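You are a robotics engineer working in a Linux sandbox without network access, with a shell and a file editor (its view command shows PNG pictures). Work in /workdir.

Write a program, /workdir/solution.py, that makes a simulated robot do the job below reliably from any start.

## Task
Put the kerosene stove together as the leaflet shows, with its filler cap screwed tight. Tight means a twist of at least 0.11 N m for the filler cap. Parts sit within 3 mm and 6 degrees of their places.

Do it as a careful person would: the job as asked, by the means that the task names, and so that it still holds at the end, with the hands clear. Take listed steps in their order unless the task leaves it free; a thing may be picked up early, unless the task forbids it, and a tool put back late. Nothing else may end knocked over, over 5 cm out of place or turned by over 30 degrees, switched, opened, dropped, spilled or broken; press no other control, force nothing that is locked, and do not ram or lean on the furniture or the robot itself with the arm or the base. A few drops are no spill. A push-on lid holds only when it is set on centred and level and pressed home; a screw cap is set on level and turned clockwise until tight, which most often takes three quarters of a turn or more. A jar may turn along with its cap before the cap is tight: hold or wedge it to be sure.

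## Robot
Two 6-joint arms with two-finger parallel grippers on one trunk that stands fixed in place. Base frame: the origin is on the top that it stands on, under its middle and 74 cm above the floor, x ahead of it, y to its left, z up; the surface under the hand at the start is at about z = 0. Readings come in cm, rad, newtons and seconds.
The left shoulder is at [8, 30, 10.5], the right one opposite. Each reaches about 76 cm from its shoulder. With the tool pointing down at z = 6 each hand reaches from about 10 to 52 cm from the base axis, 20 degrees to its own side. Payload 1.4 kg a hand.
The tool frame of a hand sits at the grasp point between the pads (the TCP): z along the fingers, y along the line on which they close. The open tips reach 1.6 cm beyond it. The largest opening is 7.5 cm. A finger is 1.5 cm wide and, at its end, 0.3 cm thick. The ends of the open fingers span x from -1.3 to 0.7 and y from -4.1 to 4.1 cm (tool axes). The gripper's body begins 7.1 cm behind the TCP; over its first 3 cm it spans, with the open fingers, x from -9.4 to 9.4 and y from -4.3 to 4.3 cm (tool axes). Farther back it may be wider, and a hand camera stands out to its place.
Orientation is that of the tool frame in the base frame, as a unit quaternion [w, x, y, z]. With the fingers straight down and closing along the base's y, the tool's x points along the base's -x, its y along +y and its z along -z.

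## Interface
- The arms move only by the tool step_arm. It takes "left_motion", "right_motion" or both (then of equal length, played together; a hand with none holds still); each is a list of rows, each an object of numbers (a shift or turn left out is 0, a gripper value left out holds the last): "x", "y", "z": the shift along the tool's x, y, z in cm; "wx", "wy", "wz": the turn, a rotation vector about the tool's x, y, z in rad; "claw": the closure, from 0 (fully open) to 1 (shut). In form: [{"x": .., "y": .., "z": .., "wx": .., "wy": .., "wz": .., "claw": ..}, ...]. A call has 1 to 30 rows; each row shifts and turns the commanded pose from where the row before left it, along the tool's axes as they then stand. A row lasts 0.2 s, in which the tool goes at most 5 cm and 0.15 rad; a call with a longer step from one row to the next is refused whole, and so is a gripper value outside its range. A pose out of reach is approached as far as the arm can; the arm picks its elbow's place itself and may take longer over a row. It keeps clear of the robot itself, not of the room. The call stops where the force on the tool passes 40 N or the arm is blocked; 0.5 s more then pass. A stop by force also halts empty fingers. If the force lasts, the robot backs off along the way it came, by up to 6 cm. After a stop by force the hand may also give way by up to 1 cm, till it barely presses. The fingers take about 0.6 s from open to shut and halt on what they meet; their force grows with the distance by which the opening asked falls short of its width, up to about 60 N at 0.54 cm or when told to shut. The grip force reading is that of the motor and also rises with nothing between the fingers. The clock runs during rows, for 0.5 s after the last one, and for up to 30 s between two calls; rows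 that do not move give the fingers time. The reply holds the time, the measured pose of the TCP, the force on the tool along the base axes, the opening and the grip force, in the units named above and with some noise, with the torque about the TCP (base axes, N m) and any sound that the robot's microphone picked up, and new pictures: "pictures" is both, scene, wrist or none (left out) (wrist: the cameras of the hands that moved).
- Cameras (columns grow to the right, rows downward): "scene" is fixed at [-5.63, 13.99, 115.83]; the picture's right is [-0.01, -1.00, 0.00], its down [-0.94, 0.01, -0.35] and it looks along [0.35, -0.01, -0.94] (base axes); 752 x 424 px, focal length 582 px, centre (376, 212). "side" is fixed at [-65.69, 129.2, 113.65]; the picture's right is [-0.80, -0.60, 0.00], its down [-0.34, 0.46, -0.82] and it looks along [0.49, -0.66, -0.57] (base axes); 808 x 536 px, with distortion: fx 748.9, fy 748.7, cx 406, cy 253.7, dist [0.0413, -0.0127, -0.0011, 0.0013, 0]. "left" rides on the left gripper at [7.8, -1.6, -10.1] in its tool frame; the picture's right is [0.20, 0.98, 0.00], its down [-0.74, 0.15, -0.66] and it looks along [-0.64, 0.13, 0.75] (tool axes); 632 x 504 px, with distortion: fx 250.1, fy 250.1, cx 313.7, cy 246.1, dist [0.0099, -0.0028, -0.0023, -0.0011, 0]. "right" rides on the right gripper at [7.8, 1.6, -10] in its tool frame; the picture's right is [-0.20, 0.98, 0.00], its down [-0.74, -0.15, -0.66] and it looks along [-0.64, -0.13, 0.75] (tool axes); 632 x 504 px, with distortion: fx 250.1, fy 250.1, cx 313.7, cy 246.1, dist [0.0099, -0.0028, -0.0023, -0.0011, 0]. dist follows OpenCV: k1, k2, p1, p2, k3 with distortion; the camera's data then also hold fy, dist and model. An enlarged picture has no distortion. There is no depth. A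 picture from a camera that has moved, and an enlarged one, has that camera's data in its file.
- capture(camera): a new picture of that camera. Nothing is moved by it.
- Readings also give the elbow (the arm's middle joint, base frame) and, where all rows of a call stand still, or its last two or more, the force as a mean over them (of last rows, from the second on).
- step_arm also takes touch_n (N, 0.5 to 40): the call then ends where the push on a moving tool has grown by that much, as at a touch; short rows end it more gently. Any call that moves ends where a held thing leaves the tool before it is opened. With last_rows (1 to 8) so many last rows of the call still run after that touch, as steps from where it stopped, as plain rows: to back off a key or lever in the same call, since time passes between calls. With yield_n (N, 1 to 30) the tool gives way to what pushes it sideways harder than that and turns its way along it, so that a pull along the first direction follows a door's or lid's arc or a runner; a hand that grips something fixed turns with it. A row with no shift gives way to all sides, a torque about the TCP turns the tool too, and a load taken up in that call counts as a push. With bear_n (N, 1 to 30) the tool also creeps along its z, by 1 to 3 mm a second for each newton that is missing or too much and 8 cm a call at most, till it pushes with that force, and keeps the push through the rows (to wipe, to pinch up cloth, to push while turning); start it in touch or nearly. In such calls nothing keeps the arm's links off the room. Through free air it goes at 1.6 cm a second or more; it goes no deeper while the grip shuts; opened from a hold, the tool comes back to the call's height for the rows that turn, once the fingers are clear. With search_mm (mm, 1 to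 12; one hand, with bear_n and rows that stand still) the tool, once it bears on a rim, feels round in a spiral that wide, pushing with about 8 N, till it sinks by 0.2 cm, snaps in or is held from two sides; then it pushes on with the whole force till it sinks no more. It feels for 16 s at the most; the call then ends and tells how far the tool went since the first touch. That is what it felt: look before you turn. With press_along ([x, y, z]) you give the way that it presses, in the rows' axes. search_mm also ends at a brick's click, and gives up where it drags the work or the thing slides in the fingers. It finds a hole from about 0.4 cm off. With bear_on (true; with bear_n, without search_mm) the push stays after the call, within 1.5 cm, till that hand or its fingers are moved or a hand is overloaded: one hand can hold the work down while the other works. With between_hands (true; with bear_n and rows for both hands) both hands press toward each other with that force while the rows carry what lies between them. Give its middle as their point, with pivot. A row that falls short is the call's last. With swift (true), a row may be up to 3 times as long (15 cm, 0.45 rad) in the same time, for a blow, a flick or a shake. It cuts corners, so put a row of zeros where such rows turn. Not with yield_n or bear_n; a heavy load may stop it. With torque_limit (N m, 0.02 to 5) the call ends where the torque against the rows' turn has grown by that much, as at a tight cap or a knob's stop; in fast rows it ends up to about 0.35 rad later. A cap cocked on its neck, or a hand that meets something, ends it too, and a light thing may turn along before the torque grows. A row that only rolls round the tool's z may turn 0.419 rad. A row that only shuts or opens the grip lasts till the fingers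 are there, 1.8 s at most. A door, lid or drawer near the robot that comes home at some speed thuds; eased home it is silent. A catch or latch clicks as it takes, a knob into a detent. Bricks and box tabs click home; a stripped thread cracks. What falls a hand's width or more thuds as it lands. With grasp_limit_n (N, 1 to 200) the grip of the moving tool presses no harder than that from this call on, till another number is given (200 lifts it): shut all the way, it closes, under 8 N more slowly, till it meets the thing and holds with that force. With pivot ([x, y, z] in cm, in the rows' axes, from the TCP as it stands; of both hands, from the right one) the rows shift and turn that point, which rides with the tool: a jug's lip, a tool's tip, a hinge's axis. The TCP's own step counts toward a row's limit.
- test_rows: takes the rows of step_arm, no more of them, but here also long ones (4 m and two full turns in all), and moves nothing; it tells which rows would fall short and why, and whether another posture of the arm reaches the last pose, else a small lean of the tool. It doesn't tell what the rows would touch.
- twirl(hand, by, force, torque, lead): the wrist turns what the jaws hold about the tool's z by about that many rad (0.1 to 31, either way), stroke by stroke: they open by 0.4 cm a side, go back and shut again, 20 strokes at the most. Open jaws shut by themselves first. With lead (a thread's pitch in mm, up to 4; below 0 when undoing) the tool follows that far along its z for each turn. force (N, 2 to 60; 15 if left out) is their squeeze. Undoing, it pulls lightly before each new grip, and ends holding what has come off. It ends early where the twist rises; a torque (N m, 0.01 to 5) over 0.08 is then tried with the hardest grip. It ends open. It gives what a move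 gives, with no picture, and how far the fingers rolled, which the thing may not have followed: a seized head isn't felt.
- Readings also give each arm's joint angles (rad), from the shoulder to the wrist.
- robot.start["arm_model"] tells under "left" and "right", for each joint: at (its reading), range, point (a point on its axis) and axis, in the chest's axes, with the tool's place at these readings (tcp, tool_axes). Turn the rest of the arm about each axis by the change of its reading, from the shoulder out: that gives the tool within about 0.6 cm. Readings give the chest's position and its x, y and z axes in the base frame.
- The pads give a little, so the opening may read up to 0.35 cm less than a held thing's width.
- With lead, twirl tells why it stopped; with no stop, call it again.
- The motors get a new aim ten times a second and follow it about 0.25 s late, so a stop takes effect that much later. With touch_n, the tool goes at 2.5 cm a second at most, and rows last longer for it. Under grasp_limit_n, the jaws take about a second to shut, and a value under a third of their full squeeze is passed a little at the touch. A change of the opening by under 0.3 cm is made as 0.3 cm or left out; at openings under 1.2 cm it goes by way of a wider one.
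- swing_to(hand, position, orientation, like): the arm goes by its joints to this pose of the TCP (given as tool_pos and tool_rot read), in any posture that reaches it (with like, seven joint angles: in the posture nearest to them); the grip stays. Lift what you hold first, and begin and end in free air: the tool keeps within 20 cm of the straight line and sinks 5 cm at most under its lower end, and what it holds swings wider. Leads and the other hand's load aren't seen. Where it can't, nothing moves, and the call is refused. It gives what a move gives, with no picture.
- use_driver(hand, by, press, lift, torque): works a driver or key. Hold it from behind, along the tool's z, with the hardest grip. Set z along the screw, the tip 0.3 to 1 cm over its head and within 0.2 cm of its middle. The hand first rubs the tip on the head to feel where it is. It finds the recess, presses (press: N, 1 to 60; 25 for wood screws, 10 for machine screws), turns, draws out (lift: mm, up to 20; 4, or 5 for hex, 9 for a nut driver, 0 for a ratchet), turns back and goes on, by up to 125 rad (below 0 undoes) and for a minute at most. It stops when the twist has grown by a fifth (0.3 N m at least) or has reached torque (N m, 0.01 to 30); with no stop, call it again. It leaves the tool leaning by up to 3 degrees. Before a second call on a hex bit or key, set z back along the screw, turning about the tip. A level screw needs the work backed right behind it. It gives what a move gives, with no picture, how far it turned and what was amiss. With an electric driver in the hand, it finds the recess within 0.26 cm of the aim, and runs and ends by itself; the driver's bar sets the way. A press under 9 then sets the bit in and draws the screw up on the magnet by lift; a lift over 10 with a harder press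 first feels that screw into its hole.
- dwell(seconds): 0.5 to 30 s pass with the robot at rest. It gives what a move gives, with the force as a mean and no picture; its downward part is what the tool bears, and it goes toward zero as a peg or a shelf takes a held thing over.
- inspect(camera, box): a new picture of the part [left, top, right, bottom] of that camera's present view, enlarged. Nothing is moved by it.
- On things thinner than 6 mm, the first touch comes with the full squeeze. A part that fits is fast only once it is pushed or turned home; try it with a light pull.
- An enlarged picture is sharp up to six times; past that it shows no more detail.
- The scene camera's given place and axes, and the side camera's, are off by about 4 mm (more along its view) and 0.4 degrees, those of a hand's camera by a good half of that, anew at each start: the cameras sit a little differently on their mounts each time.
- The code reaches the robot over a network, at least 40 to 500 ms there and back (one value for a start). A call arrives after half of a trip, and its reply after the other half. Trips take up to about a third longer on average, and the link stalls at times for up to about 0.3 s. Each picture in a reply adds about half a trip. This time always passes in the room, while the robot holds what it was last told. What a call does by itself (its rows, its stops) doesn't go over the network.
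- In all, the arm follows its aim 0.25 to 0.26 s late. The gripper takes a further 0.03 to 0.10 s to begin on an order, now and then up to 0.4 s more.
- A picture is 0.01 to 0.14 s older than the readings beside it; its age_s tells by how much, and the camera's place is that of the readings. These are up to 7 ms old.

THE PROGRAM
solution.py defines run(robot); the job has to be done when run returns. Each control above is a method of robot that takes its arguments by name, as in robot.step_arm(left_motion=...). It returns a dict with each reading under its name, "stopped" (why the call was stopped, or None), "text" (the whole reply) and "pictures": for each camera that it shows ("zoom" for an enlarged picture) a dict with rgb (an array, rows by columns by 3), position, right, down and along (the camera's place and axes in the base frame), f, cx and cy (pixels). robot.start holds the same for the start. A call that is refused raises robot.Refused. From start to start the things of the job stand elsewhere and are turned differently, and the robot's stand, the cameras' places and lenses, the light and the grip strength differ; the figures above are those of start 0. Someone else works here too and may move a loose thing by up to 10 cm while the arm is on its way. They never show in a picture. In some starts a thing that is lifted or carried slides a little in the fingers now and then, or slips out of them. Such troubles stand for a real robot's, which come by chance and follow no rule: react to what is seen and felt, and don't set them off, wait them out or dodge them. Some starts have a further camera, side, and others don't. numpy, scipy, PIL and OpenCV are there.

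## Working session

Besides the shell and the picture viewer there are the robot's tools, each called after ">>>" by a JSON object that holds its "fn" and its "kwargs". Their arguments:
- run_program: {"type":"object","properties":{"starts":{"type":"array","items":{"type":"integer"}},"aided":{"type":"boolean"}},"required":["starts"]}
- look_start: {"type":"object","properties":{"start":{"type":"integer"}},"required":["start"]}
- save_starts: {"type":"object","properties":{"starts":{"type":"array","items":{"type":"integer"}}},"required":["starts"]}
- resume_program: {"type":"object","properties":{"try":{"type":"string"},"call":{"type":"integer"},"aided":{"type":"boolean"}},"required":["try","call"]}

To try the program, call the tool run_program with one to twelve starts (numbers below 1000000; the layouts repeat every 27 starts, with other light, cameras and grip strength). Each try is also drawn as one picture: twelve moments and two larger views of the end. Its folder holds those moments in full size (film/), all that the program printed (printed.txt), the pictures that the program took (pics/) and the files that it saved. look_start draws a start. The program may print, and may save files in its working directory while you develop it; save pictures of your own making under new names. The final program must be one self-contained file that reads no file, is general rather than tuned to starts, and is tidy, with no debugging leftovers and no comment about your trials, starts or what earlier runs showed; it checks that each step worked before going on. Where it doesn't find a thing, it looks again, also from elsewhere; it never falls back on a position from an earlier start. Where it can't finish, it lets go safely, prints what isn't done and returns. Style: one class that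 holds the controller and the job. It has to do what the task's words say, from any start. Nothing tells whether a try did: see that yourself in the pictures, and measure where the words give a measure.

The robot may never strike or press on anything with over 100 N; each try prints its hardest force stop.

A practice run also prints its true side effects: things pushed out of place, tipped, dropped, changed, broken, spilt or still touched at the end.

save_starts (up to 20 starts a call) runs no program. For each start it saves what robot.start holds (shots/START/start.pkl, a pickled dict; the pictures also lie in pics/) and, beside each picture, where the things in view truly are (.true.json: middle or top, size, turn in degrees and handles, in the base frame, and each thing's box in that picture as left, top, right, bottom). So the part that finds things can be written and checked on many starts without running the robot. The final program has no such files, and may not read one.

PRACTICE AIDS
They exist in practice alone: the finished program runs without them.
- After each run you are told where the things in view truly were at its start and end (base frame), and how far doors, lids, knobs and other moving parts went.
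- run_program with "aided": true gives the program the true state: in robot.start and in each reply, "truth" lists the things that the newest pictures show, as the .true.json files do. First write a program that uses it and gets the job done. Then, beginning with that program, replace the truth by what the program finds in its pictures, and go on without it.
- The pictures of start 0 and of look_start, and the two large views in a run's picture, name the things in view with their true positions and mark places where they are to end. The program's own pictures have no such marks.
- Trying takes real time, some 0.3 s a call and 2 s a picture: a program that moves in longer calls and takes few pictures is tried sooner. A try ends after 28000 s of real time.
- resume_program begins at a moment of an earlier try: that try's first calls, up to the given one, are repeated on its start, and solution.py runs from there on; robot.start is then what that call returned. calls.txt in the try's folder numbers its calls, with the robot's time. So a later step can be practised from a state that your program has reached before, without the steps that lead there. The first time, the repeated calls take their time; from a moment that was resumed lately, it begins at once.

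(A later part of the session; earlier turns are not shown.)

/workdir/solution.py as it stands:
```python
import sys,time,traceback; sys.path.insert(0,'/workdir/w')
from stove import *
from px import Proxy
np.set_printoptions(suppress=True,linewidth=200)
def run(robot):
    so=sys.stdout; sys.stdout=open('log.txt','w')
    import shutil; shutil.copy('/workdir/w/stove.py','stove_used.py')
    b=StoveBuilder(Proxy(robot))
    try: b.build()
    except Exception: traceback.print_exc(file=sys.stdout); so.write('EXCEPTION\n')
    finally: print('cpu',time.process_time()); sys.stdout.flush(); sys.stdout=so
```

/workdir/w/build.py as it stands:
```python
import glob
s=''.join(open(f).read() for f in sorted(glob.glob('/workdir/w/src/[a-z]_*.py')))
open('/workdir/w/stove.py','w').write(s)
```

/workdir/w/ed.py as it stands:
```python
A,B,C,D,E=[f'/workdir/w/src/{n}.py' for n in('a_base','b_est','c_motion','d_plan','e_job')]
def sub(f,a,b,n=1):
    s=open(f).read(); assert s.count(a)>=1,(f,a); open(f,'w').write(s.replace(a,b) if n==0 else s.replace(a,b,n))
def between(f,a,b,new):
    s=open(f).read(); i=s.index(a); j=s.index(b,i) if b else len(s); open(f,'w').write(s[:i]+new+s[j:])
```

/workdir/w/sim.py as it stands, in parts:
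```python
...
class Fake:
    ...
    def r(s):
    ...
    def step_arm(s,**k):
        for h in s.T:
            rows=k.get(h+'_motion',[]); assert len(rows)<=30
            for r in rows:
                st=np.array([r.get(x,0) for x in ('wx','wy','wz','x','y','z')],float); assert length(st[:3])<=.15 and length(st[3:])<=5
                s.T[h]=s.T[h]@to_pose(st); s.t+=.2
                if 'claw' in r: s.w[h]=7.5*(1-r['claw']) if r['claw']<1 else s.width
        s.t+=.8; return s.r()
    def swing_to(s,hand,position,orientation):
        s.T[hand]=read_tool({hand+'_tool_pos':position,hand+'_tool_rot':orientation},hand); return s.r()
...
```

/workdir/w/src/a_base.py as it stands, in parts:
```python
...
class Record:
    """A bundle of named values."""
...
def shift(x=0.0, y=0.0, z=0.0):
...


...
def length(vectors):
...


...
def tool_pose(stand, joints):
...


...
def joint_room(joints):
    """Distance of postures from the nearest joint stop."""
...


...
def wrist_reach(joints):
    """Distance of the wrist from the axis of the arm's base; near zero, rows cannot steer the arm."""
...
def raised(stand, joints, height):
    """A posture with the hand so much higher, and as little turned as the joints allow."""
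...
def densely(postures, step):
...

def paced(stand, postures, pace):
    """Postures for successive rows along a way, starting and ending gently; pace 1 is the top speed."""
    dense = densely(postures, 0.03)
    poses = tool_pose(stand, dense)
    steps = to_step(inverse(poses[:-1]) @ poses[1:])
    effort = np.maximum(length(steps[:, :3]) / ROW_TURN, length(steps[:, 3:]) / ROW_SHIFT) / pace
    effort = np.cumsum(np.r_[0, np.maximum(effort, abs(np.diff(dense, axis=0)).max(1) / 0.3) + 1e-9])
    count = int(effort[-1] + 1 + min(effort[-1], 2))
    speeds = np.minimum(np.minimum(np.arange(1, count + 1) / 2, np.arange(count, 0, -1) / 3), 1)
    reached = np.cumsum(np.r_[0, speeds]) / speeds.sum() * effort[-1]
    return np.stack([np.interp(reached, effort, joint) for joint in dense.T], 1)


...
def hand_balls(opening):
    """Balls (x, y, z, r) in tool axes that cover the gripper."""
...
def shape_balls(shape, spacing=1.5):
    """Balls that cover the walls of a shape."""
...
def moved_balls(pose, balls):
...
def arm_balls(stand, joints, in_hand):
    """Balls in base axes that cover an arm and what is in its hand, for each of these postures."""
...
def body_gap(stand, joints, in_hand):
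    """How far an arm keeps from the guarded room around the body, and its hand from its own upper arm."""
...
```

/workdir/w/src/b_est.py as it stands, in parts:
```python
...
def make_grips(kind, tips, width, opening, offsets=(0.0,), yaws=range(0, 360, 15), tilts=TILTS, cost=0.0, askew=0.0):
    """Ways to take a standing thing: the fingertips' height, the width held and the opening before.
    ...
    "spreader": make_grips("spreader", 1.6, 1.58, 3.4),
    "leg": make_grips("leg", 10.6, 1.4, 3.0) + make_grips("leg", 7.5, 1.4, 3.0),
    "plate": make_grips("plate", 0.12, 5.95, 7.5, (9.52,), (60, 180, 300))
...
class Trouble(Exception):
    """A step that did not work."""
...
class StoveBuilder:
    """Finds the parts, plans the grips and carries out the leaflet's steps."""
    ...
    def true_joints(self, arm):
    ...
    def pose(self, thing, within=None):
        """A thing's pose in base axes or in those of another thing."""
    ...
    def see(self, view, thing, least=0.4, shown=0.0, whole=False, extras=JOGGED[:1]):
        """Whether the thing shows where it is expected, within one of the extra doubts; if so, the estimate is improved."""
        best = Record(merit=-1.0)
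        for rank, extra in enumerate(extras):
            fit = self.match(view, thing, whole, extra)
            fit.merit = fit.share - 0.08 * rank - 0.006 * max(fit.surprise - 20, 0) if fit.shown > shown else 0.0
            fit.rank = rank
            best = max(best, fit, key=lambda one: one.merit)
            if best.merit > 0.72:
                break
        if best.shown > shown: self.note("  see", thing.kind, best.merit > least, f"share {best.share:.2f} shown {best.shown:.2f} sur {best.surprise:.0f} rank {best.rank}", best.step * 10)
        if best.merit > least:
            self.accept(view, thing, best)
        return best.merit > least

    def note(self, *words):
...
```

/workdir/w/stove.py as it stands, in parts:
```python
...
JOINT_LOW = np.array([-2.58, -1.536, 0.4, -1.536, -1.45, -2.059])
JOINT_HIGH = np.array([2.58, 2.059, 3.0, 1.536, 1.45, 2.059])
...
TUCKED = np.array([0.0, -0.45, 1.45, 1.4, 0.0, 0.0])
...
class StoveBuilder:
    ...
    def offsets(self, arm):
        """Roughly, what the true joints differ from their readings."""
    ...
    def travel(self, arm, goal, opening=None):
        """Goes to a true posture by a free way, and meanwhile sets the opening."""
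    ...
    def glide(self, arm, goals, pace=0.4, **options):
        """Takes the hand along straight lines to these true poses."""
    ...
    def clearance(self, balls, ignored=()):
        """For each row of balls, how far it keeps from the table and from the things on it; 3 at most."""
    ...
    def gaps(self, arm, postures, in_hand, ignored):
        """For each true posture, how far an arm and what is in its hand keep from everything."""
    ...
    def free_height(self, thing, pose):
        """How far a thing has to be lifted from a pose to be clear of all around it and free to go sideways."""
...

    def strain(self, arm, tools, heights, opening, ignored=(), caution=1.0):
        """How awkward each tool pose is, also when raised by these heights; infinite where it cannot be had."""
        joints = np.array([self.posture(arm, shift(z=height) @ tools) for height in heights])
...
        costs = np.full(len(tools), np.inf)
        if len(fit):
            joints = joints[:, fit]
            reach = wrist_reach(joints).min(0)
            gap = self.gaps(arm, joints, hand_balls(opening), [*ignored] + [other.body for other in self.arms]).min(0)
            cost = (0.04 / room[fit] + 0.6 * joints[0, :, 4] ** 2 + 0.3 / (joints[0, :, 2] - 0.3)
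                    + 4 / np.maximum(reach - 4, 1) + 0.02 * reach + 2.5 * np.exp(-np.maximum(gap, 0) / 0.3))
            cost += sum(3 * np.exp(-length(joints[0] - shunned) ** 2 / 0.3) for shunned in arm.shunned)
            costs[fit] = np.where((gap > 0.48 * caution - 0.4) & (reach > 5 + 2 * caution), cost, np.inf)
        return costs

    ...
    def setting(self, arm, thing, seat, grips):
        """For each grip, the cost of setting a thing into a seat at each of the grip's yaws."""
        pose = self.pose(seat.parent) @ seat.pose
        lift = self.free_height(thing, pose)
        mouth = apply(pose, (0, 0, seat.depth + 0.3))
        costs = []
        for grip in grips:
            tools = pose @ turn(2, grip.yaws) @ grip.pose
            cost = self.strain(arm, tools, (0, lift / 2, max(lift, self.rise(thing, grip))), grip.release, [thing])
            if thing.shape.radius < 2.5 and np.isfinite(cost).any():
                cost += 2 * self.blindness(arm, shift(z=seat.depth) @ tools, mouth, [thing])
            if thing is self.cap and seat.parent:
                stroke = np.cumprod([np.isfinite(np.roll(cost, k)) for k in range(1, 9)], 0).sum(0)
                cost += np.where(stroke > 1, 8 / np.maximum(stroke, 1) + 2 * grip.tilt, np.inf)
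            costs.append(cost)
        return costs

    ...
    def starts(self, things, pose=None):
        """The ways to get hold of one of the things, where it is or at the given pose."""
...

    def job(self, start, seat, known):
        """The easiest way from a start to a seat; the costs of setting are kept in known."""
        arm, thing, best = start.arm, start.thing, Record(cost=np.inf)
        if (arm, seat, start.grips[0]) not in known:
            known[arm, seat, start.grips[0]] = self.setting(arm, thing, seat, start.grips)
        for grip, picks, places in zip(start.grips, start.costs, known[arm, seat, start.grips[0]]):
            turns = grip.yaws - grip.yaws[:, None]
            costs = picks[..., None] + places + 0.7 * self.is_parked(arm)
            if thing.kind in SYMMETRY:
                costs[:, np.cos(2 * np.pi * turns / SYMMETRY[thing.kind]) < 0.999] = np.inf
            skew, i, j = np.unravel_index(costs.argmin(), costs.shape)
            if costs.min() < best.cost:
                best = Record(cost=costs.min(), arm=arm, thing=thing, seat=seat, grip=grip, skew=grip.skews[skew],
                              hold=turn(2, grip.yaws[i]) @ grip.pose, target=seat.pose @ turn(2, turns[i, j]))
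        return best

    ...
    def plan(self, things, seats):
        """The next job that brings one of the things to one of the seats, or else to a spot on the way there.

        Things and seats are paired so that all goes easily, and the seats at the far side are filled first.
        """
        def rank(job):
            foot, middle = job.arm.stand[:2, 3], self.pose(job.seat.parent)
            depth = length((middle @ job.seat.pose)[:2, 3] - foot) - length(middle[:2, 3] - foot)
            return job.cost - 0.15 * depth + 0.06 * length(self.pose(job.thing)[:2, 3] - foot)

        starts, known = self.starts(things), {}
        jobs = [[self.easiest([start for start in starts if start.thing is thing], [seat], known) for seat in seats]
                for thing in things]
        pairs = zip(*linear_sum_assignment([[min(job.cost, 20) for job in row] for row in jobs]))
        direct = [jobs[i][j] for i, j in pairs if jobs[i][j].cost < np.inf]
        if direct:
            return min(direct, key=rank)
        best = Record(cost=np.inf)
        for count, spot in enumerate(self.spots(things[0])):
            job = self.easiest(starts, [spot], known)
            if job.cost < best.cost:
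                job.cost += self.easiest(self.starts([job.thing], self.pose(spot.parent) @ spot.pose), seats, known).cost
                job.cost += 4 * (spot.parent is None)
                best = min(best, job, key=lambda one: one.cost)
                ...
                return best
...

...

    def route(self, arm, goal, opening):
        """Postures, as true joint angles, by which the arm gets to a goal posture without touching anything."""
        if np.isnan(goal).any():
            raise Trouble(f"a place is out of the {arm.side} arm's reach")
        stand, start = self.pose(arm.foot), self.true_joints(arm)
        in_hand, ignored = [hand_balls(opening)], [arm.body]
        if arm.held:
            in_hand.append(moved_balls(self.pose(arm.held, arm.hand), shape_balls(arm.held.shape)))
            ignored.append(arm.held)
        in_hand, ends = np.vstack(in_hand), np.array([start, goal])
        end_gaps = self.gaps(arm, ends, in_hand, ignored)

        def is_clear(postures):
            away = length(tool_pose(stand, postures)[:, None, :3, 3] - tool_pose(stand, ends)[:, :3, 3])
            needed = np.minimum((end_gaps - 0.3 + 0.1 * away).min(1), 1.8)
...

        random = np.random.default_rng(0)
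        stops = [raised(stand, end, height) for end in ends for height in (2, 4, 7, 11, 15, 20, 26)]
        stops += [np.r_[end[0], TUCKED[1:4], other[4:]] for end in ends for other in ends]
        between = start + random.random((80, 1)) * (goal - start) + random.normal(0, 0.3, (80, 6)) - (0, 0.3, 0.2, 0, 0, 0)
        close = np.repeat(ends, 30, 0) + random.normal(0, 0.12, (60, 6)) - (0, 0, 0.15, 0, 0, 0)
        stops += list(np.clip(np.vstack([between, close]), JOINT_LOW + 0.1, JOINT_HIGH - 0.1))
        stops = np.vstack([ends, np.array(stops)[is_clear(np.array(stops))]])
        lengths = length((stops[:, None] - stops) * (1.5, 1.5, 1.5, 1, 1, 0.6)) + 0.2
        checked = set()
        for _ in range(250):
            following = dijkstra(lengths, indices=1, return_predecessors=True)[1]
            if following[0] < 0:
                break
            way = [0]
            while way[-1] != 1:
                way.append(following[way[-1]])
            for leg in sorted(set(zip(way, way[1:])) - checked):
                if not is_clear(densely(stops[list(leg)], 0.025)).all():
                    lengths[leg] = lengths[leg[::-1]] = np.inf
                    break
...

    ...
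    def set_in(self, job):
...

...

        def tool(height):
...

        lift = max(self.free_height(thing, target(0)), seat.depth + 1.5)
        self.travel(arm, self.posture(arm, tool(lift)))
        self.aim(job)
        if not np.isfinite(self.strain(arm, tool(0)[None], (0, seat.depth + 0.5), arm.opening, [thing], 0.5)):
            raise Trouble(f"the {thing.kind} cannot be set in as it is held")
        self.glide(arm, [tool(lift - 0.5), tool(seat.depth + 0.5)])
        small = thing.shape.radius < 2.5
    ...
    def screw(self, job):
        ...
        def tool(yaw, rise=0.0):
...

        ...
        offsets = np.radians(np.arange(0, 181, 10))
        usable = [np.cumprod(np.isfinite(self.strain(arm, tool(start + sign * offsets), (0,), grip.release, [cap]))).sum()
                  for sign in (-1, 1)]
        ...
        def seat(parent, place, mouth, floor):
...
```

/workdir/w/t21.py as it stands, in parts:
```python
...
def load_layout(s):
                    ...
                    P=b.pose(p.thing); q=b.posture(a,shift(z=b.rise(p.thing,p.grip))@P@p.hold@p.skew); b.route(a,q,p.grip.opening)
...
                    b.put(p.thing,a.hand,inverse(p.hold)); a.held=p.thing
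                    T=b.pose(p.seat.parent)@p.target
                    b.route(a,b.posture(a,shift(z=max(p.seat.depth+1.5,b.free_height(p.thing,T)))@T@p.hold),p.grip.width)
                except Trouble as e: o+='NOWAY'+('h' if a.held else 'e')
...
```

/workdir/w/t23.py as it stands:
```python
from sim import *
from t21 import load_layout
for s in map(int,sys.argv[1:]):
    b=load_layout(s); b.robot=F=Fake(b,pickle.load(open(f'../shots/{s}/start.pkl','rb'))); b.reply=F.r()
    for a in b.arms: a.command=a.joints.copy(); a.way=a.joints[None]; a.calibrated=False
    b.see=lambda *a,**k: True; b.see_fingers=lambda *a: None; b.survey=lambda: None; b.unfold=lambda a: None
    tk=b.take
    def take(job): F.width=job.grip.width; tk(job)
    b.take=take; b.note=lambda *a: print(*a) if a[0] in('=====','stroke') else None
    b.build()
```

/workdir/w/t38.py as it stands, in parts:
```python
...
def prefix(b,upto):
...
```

```bash
cd /workdir/w; python3 - <<'EOF'
from ed import *
between(D,'    def route(self',None,'''    def route(self, arm, goal, opening):
        """Postures, as true joint angles, by which the arm gets to a goal posture without touching anything."""
        if np.isnan(goal).any():
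            raise Trouble(f"a place is out of the {arm.side} arm's reach")
        stand, ends = self.pose(arm.foot), np.array([self.true_joints(arm), goal])
        in_hand, ignored, random = hand_balls(opening), [arm.body], np.random.default_rng(len(arm.shunned))
        if arm.held:
            in_hand = np.vstack([in_hand, moved_balls(self.pose(arm.held, arm.hand), shape_balls(arm.held.shape))])
            ignored.append(arm.held)
        end_gaps = self.gaps(arm, ends, in_hand, ignored)

        def is_clear(postures, margin):
            away = length(tool_pose(stand, postures)[:, None, :3, 3] - tool_pose(stand, ends)[:, :3, 3])
            needed = np.minimum((end_gaps - 0.3 + margin * away / 18).min(1), margin)
            return (self.gaps(arm, postures, in_hand, ignored) > needed) & (wrist_reach(postures) > 5)

        def escape(posture):
            """Short steps up and out of a tight place."""
            for _ in range(12):
                tried = np.clip(posture + random.normal(0, 0.05, (40, 6)), JOINT_LOW + 0.1, JOINT_HIGH - 0.1)
                merit = (np.minimum(self.gaps(arm, tried, in_hand, ignored), 2) + 0.3 * tool_pose(stand, tried)[:, 2, 3]
                         + 0.5 * np.minimum(wrist_reach(tried), 9))
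                posture = tried[merit.argmax()]
                yield posture

        stops = [raised(stand, end, height) for end in ends for height in (2, 4, 7, 11, 15, 20, 26)]
        stops += [np.r_[end[0], TUCKED[1:4], other[4:]] for end in ends for other in ends]
        for margin in (1.8, 1.8, 0.9):
            between = ends[0] + random.random((60, 1)) * (ends[1] - ends[0]) + random.normal(0, 0.3, (60, 6))
            stops += list(np.clip(between - (0, 0.3, 0.2, 0, 0, 0), JOINT_LOW + 0.12, JOINT_HIGH - 0.12))
            way = shortest_way(np.vstack([ends, stops]), lambda postures: is_clear(postures, margin))
            if way is not None:
                return way
            stops += [*escape(ends[0]), *escape(ends[1])]
        raise Trouble(f"no free way for the {arm.side} arm")
''')
sub(A,'''def paced(stand''','''def shortest_way(stops, is_clear):
    """The postures that lead from the first of these to the second by clear legs, or None."""
    stops = stops[is_clear(stops) | (np.arange(len(stops)) < 2)]
    lengths = length((stops[:, None] - stops) * (1.5, 1.5, 1.5, 1, 1, 0.6)) + 0.2
    checked = set()
    for _ in range(150):
        following = dijkstra(lengths, indices=1, return_predecessors=True)[1]
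        if following[0] < 0:
            break
        way = [0]
        while way[-1] != 1:
            way.append(following[way[-1]])
        for leg in sorted(set(zip(way, way[1:])) - checked):
            postures = densely(stops[list(leg)], 0.025)
            clear = is_clear(postures)
            if not clear.all():
                lengths[leg] = lengths[leg[::-1]] = np.inf
                break
            checked.add(leg)
        else:
            return stops[way[1:]]
    return None


def paced(stand''')
sub(A,'''            postures = densely(stops[list(leg)], 0.025)
            clear = is_clear(postures)
            if not clear.all():''','''            if not is_clear(densely(stops[list(leg)], 0.025)).all():''')
EOF
python3 build.py;  (python3 t21.py 0 10 12 14 4 > o1.txt 2>&1 &  python3 t21.py 15 16 19 21 > o2.txt 2>&1; wait); cat o1.txt o2.txt | sed 's/(-\?[0-9.]*)//g' | cut -c1-220
```

```text
0 33s/14s cap: l5 wick: l3 l3 l3 l3 l3 l3 l3 l3 drum: l3 wide: r4 narr: l3 spre: l2 leg: l3 l3 l3 plat: l4 supp: l3 l3 l11>NOWAYh l5
10 24s/8s cap: r5 wick: r2 r2 r2 r3 r2 r2 r2 r2 drum: r2 wide: r3 narr: r3 spre: r2 leg: r3 r3 r3 plat: l5 supp: l5 r9s r9> r3
12 20s/4s cap: l4 wick: l2 l2 l3 l3 l3 l3 l3 l3 drum: l2 wide: l3 narr: l10> l2 spre: l3 leg: l3 l2 l2 plat: l4 supp: l3 l4 l5s
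14 29s/13s cap: l5 wick: l2 l3 l3 l2 l3 l3 l3 l3 drum: l3 wide: l3 narr: l3 spre: l3 leg: l3 l3 l2 plat: l3 supp: l3 l5 l16>sNOWAYh r7
4 12s/4s cap: l4 wick: l3 l3 l3 l3 l3 l3 l3 l3 drum: l3 wide: r4 narr: l3 spre: l3 leg: l3 l3 NONE plat: l4 supp: l3 l3 l5
15 17s/4s cap: l5 wick: r4 r3 r3 r3 r3 r3 r3 r3 drum: r3 wide: r3 narr: r9> r3 spre: r3 leg: l4 l3 r4NOWAYh plat: l4 supp: l4 l3 l5
16 22s/7s cap: l5 wick: l2 l2 l2 l3 l2 l3 l2 l3 drum: l2 wide: l3 narr: l3 spre: l2 leg: l3 l3 l3 plat: l4 supp: l3 l3 l17>s l4
19 21s/6s cap: l5 wick: l3 l3 l3 l3 l3 l3 l3 l3 drum: l3 wide: l3 narr: r4 spre: r3 leg: l4 l3 l2 plat: l4 supp: l3 l3 l5
21 25s/9s cap: l5 wick: l2 l2 l2 l3 l2 l2 l3 l3 drum: l2 wide: l3 narr: l3 spre: l3 leg: l3 l2 l2 plat: l4 supp: l4 l4 l10> l3
```

```bash
cd /workdir/w; cat > t41.py <<'EOF'
import t21,runpy
from t21 import *
orig=StoveBuilder.route
def route(b,a,goal,op):
    try: return orig(b,a,goal,op)
    except Trouble:
        ends=np.array([b.true_joints(a),goal]); H=hand_balls(op); ih=H
        if a.held: ih=np.vstack([H,moved_balls(b.pose(a.held,a.hand),shape_balls(a.held.shape))])
        print('FAIL',a.side,a.held and a.held.kind,'q',ends.round(2),'tcp',tool_pose(a.stand,ends)[:,:3,3].round(1),'clear',b.clearance(arm_balls(b.pose(a.foot),ends,ih),[a.body,a.held]),'body',body_gap(a.stand,ends,ih),'reach',wrist_reach(ends),'room',joint_room(ends)); raise
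StoveBuilder.route=route
runpy.run_path('t21.py',run_name='__main__')
EOF
(python3 t41.py 0 14 > o1.txt 2>&1 &  python3 t41.py 15 > o2.txt 2>&1; wait); cat o1.txt o2.txt | grep -v "cap:"
cat > t42.py <<'EOF'
from t21 import *
from t38 import prefix
b=load_layout(4); things,seats=prefix(b,'leg')
for t in things: print([[ (g.tilt,round(g.pose[2,3]),int(np.isfinite(c).sum())) for g,c in zip(s.grips,s.costs) if np.isfinite(c).any()] for s in b.starts([t])])
for se in seats: print([(g.tilt,round(g.pose[2,3]),int(np.isfinite(c).sum())) for g,c in zip(GRIPS['leg'],b.setting(b.arms[0],things[0],se,GRIPS['leg'])) if np.isfinite(c).any()])
for n in range(3):
    p=b.plan(things,seats); print(things.index(p.thing),seats.index(p.seat),p.grip.tilt,b.pose(p.thing)[:2,3]); b.put(p.thing,p.seat.parent,p.target); things.remove(p.thing); seats.remove(p.seat)
    for t in things: print('  T',[[ (g.tilt,round(g.pose[2,3]),int(np.isfinite(c).sum())) for g,c in zip(s.grips,s.costs) if np.isfinite(c).any()] for s in b.starts([t])])
    for se in seats: print('  S',[(g.tilt,round(g.pose[2,3]),int(np.isfinite(c).sum())) for g,c in zip(GRIPS['leg'],b.setting(b.arms[0],things[0],se,GRIPS['leg'])) if np.isfinite(c).any()])
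EOF
python3 t42.py 2>&1 | tail -22 | cut -c1-250
```

```text
FAIL left support q [[ 0.38 -0.46  2.53  1.16  0.13 -0.99]
 [-1.09  0.33  1.81  1.07  0.13 -1.08]] tcp [[17.6 28.5  4.5]
 [14.9  0.   4.2]] clear [1.801 1.5  ] body [1.367 6.282] reach [13.983 33.869] room [0.38  0.462]
FAIL left support q [[ 0.4  -0.23  2.42  1.22  0.11  0.65]
 [-1.13  0.18  2.    1.03  0.14 -1.13]] tcp [[14.5 34.5  4.5]
 [11.9  3.   4.2]] clear [1.728 1.5  ] body [1.359 3.451] reach [17.489 29.845] room [0.313 0.509]
FAIL right leg q [[ 1.35  0.62  1.02  0.66  0.07  0.06]
 [ 0.67   nan   nan   nan -0.22 -0.2 ]] tcp [[19.4 25.6 17.3]
 [ nan  nan  nan]] clear [2.021   nan] body [7.691   nan] reach [47.654    nan] room [ 0.617 -1.   ]
[[(0.5, 12, 1)]]
[[(0.35, 12, 4), (0.5, 12, 4), (0.65, 12, 1), (0.5, 9, 1)]]
[[(0.2, 12, 4), (0.35, 12, 7), (0.5, 12, 7), (0.65, 12, 4), (0.85, 12, 1), (0.2, 9, 3), (0.35, 9, 2), (0.5, 9, 1), (0.65, 9, 1)]]
[(0.5, 12, 4), (0.65, 12, 3), (0.85, 12, 3)]
[(0.35, 12, 3), (0.5, 12, 7), (0.65, 12, 7), (0.85, 12, 7), (0.5, 9, 5), (0.65, 9, 7), (0.85, 9, 7)]
[(0.35, 12, 1), (0.5, 12, 6), (0.65, 12, 8), (0.85, 12, 7), (0.5, 9, 2), (0.65, 9, 4), (0.85, 9, 4)]
2 0 0.65 [18.958 40.896]
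  T [[(0.5, 12, 1)]]
  T [[(0.35, 12, 4), (0.5, 12, 4), (0.65, 12, 1), (0.5, 9, 1)]]
  S [(0.35, 12, 3), (0.5, 12, 7), (0.65, 12, 7), (0.85, 12, 7), (0.5, 9, 5), (0.65, 9, 7), (0.85, 9, 7)]
  S [(0.35, 12, 1), (0.5, 12, 6), (0.65, 12, 8), (0.85, 12, 7), (0.5, 9, 2), (0.65, 9, 4), (0.85, 9, 4)]
1 0 0.5 [18.479 36.925]
  T [[(0.5, 12, 1)]]
  S [(0.35, 12, 1), (0.5, 12, 6), (0.65, 12, 8), (0.85, 12, 7), (0.5, 9, 2), (0.65, 9, 4), (0.85, 9, 4)]
0 0 0.5 [18.    32.954]
```

```bash
cd /workdir/w; python3 - <<'EOF'
from ed import *
between(D,'        stops = [raised(stand',None,'''        usual = [raised(stand, end, height) for end in ends for height in (2, 4, 7, 11, 15, 20, 26)]
        usual += [np.r_[end[0], TUCKED[1:4], other[4:]] for end in ends for other in ends]
        between = ends[0] + random.random((60, 1)) * (ends[1] - ends[0]) + random.normal(0, 0.3, (60, 6))
        more = np.clip(between - (0, 0.3, 0.2, 0, 0, 0), JOINT_LOW + 0.12, JOINT_HIGH - 0.12)
        for margin in (1.8, 1.8, 1.3, 0.9):
            way = shortest_way(np.vstack([ends, usual, more]), lambda postures: is_clear(postures, margin))
            if way is not None:
                return way
            more = [*escape(ends[0]), *escape(ends[1])]
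        raise Trouble(f"no free way for the {arm.side} arm")
''')
sub(D,'''            for _ in range(12):
                tried = np.clip(posture + random.normal(0, 0.05, (40, 6))''','''            for stride in np.geomspace(0.035, 0.15, 12):
                tried = np.clip(posture + random.normal(0, stride, (40, 6))''')
sub(A,'for _ in range(150):\n        following','for _ in range(250):\n        following')
sub(D,', ignored=(), caution=1.0):',', ignored=(), caution=None):')
sub(D,'''        room = joint_room(joints - self.offsets(arm)).min(0)
        fit = np.flatnonzero(room > 0.06 * caution)
''','''        room = joint_room(joints - self.offsets(arm)).min(0)
        fit = np.flatnonzero(room > 0.025)
''')
sub(D,', caution=None):','):')
sub(D,'''            cost = (0.04 / room[fit] + 0.6 * joints[0, :, 4] ** 2 + 0.3 / (joints[0, :, 2] - 0.3)
                    + 4 / np.maximum(reach - 4, 1) + 0.02 * reach + 2.5 * np.exp(-np.maximum(gap, 0) / 0.3))
''','''            cost = (0.04 / room[fit] + 0.6 * joints[0, :, 4] ** 2 + 0.3 / (joints[0, :, 2] - 0.3)
                    + 4 / np.maximum(reach - 4, 1) + 0.02 * reach + 2.5 * np.exp(-np.maximum(gap, 0) / 0.3)
                    + 8 * ((room[fit] < 0.06) | (gap < 0.08) | (reach < 7)))
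''')
sub(D,'(gap > 0.48 * caution - 0.4) & (reach > 5 + 2 * caution)','(gap > -0.15) & (reach > 6)')
sub(E,'[thing], 0.5))','[thing]))')
sub(D,'''        direct = [jobs[i][j] for i, j in pairs if jobs[i][j].cost < np.inf]
        if direct:
            return min(direct, key=rank)
        best = Record(cost=np.inf)
''','''        direct = [jobs[i][j] for i, j in pairs if jobs[i][j].cost < np.inf]
        best = min(direct, key=rank) if direct else Record(cost=np.inf)
        if best.cost < 10:
            return best
''')
sub(D,'''                return best
        raise Trouble(f"no way''','''                break
        if best.cost < np.inf:
            return best
        raise Trouble(f"no way''')
sub(D,'''                job.cost += 4 * (spot.parent is None)''','''                job.cost += 4 if spot.parent is None else 2''')
sub(E,'''        self.travel(arm, self.posture(arm, tool(lift)))
''','''        self.travel(arm, raised(self.pose(arm.foot), self.posture(arm, tool(seat.depth + 1.5)), lift - seat.depth - 1.5))
''')
sub(E,'self.glide(arm, [tool(lift - 0.5), tool(seat.depth + 0.5)])','self.glide(arm, [tool(max(lift - 1.5, seat.depth + 1.2)), tool(seat.depth + 0.5)])')
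sub(E,'np.isfinite(self.strain(arm, tool(start + sign * offsets), (0,), grip.release, [cap]))','self.strain(arm, tool(start + sign * offsets), (0,), grip.release, [cap]) < 8')
sub(D,'np.isfinite(np.roll(cost, k))','np.roll(cost, k) < 8')
sub(B,'make_grips("leg", 10.6, 1.4, 3.0) + make_grips("leg", 7.5, 1.4, 3.0)','make_grips("leg", 10.6, 1.4, 3.0) + make_grips("leg", 7.5, 1.4, 3.0) + make_grips("leg", 11.8, 1.4, 3.0, tilts=(0.42, 0.58), cost=1)')
sub('t21.py',"b.route(a,b.posture(a,shift(z=max(p.seat.depth+1.5,b.free_height(p.thing,T)))@T@p.hold),p.grip.width)","b.route(a,raised(b.pose(a.foot),b.posture(a,shift(z=p.seat.depth+1.5)@T@p.hold),max(0,b.free_height(p.thing,T)-p.seat.depth-1.5)),p.grip.width)")
sub('t21.py',"b.state[a.errors]=0; a.play*=0; a.joints=b.posture(a,shift(z=b.free_height(p.thing,P)+.3)@P@p.hold@p.skew)","a.joints=b.posture(a,shift(z=b.free_height(p.thing,P)+.3)@P@p.hold@p.skew); a.joints=a.joints-(b.true_joints(a)-a.joints)")
EOF
python3 build.py;  (python3 t21.py $(seq 0 11) > o1.txt 2>&1 &  python3 t21.py $(seq 12 19) 21 22 23 24 > o2.txt 2>&1; wait); cat o1.txt o2.txt | sed 's/(-\?[0-9.]*)//g;s/wick:.*drum/drum/' | cut -c1-220
```

```text
0 42s/24s cap: l5 drum: l3 wide: r4 narr: l3 spre: l2 leg: l3 l3 l3 plat: l4 supp: l3 l5 l9> l3
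1 20s/5s cap: l5 drum: l2 wide: r10> l3 narr: l3 spre: l2 leg: l4 l3 l2 plat: l4 supp: l4 l3 l4
2 22s/8s cap: r4 drum: r2 wide: r3 narr: r3 spre: r2 leg: r3 r3 r3 plat: r12> r4 supp: r5s r3 r8s
3 15s/4s cap: l4 drum: l3 wide: l3 narr: l3 spre: l2 leg: l3 l3 l2 plat: l4 supp: l6s l5 l3
4 16s/5s cap: l4 drum: l3 wide: r4 narr: l3 spre: l3 leg: l3 l4 l3 plat: l4 supp: l3 l3 l5
5 16s/6s cap: r5 drum: r2 wide: r3 narr: r3 spre: r3 leg: r3 r3 r3 plat: r4 supp: r4 r5 r5s
6 15s/6s cap: r5 drum: r3 wide: r3 narr: r3 spre: r3 leg: r3 r3 r3 plat: r5 supp: l4 r8s r8s
7 26s/7s cap: r4 drum: r2 wide: r3 narr: r9> r2 spre: r3 leg: r3 r3 r2 plat: r12> r4 supp: r7s r8s r8s
8 22s/6s cap: l5 drum: l2 wide: r9> l3 narr: l3 spre: l3 leg: l3 l3 l3 plat: l3 supp: l3 l5 l3
9 14s/3s cap: l6 drum: l2 wide: l3 narr: l3 spre: l3 leg: l3 l3 l2 plat: l3 supp: l3 l4 l4
10 26s/8s cap: r5 drum: r2 wide: r3 narr: r3 spre: r2 leg: r3 r3 r3 plat: l5 supp: l5 r9s r9> r3
11 16s/4s cap: l5 drum: l3 wide: r4 narr: l3 spre: l3 leg: l3 l3 l3 plat: l3 supp: l3 l5 l3
12 22s/5s cap: l4 drum: l2 wide: l3 narr: l9> l2 spre: l3 leg: l3 l2 l2 plat: l4 supp: l3 l5 l3
13 23s/5s cap: r5 drum: r3 wide: r3 narr: r3 spre: r3 leg: r3 r3 r3 plat: l13> l4 supp: l3 l6 r11s
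14 26s/8s cap: l5 drum: l3 wide: l3 narr: l3 spre: l3 leg: l3 l3 l2 plat: l3 supp: l3 l5 l16>s r7
15 19s/4s cap: l5 drum: r3 wide: r3 narr: r9> r3 spre: r3 leg: l4 l3 r4 plat: l4 supp: l4 l3 l5
16 27s/10s cap: l5 drum: l2 wide: l3 narr: l3 spre: l2 leg: l3 l3 l2 plat: l4 supp: l3 l3 l15>s l4
17 17s/5s cap: l5 drum: l3 wide: r4 narr: l3 spre: r4 leg: l4 l3 l2 plat: l4 supp: l3 l5 l4
18 16s/6s cap: r5 drum: r2 wide: r3 narr: r3 spre: r2 leg: r3 r2 r2 plat: r4 supp: r5 r3 r6
19 21s/6s cap: l5 drum: l3 wide: l3 narr: r4 spre: r3 leg: l4 l3 l2 plat: l4 supp: l3 l3 l5
21 26s/9s cap: l5 drum: l2 wide: l3 narr: l3 spre: l3 leg: l3 l2 l2 plat: l4 supp: l4 l4 l10> l3
22 15s/5s cap: r5 drum: r2 wide: r3 narr: r3 spre: r3 leg: r3 r3 r3 plat: r5 supp: r4 r5 r4
23 17s/5s cap: l5 drum: l3 wide: l3 narr: l3 spre: l3 leg: l3 l3 l3 plat: l5 supp: l3 l4 l6
24 14s/4s cap: r5 drum: r2 wide: r3 narr: r4 spre: r3 leg: r3 r3 r3 plat: l5 supp: l5 l5 r6
```

```bash
cd /workdir/w; python3 - <<'EOF'
from ed import *
sub('sim.py','def swing_to(s,hand,position,orientation):','def swing_to(s,hand,position,orientation,like=None):')
sub('sim.py',"            for r in rows:\n","            if 'torque_limit' in k and rows:\n                s.n=getattr(s,'n',0)+1\n                if s.n>2: return dict(s.r(),stopped='the torque grew')\n            for r in rows:\n")
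sub('t23.py',"b.survey=lambda: None;","b.survey=lambda: None; b.has_gone=lambda *a: False; b.see_around=lambda *a: [1];")
sub('t23.py',"('=====','stroke')","('=====','stroke','TROUBLE','UNDONE')")
EOF
timeout 500 python3 t23.py 13 2>&1 | cut -c1-150 | tail -40; cat ../solution.py | head -3
```

```text
===== cap right 5.147429418753986 tilt 0.15 w 3.1 t 42.20000000000004 
stroke [-85.359  74.641  94.641]
Traceback (most recent call last):
  File "/workdir/w/t23.py", line 10, in <module>
    b.build()
    ~~~~~~~^^
  File "/workdir/w/stove.py", line 1755, in build
    self.mount(things, [seat for seat in seats if all(part.seat is not seat for part in parts)])
    ~~~~~~~~~~^^^^^^^^^^^^^^^^^^^^^^^^^^^^^^^^^^^^^^^^^^^^^^^^^^^^^^^^^^^^^^^^^^^^^^^^^^^^^^^^^^
  File "/workdir/w/stove.py", line 1684, in mount
    job = self.job = self.plan(things, seats)
                     ~~~~~~~~~^^^^^^^^^^^^^^^
  File "/workdir/w/stove.py", line 1420, in plan
    jobs = [[self.easiest([start for start in starts if start.thing is thing], [seat], known) for seat in seats]
             ~~~~~~~~~~~~^^^^^^^^^^^^^^^^^^^^^^^^^^^^^^^^^^^^^^^^^^^^^^^^^^^^^^^^^^^^^^^^^^^^
  File "/workdir/w/stove.py", line 1390, in easiest
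    return min([Record(cost=np.inf)] + [self.job(start, seat, known) for start, seat in product(starts, seats)],
                                        ~~~~~~~~^^^^^^^^^^^^^^^^^^^^
TypeError: 'Record' object is not callable
import sys,time,traceback; sys.path.insert(0,'/workdir/w')
from stove import *
from px import Proxy
```

```bash
cd /workdir/w; python3 - <<'EOF'
from ed import *
sub(E,'job = self.job = self.plan','job = self.plan')
sub(D,'def job(self','def pairing(self'); sub(D,'self.job(start','self.pairing(start')
EOF
python3 build.py; timeout 500 python3 t23.py 13 2>&1 | cut -c1-150 | tail -32
```

```text
===== cap right 5.147429418753986 tilt 0.15 w 3.1 t 42.20000000000004 
stroke [-85.359  74.641  94.641]
===== wick tube right 2.787701182291024 tilt 0.5 w 1.2 t 96.80000000000038 
===== wick tube right 2.701341367385082 tilt 0.5 w 1.2 t 128.0000000000006 
===== wick tube right 2.942586264000532 tilt 0.35 w 1.2 t 154.60000000000005 
===== wick tube right 2.9857327441661736 tilt 0.5 w 1.2 t 183.1999999999994 
===== wick tube right 2.8169053646553586 tilt 0.35 w 1.2 t 212.39999999999876 
===== wick tube right 2.6796453608263953 tilt 0.35 w 1.2 t 241.19999999999808 
===== wick tube right 2.6255119718661053 tilt 0.35 w 1.2 t 268.5999999999975 
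===== wick tube right 2.9181644337563943 tilt 0.2 w 1.2 t 296.7999999999969 
===== drum right 2.5388404319999287 tilt 0.65 w 0.3 t 316.9999999999964 
===== wide sleeve right 2.7866859703871185 tilt 0.65 w 0.3 t 347.19999999999595 
===== narrow sleeve right 2.6101779694117884 tilt 0.85 w 5.64 t 376.79999999999535 
===== spreader right 2.812208430898343 tilt 0.65 w 1.58 t 402.5999999999947 
===== leg right 2.935050218767962 tilt 0.85 w 1.4 t 428.79999999999416 
===== leg right 3.0673951561533306 tilt 0.85 w 1.4 t 460.7999999999936 
===== leg right 2.7166702411805392 tilt 0.85 w 1.4 t 490.59999999999314 
===== plate left 12.910294976752654 tilt 0.2 w 5.95 t 521.1999999999931 RELAY [42. 24.]
===== plate left 4.4718591577248015 tilt 0.85 w 5.95 t 556.3999999999963 
===== support left 2.8135777368663826 tilt 0.65 w 1.12 t 584.5999999999987 
===== support left 5.915904168392854 tilt 0.85 w 4.3 t 607.800000000001 
===== support right 10.577137485387691 tilt 0.85 w 4.3 t 636.2000000000036 
UNDONE []
```

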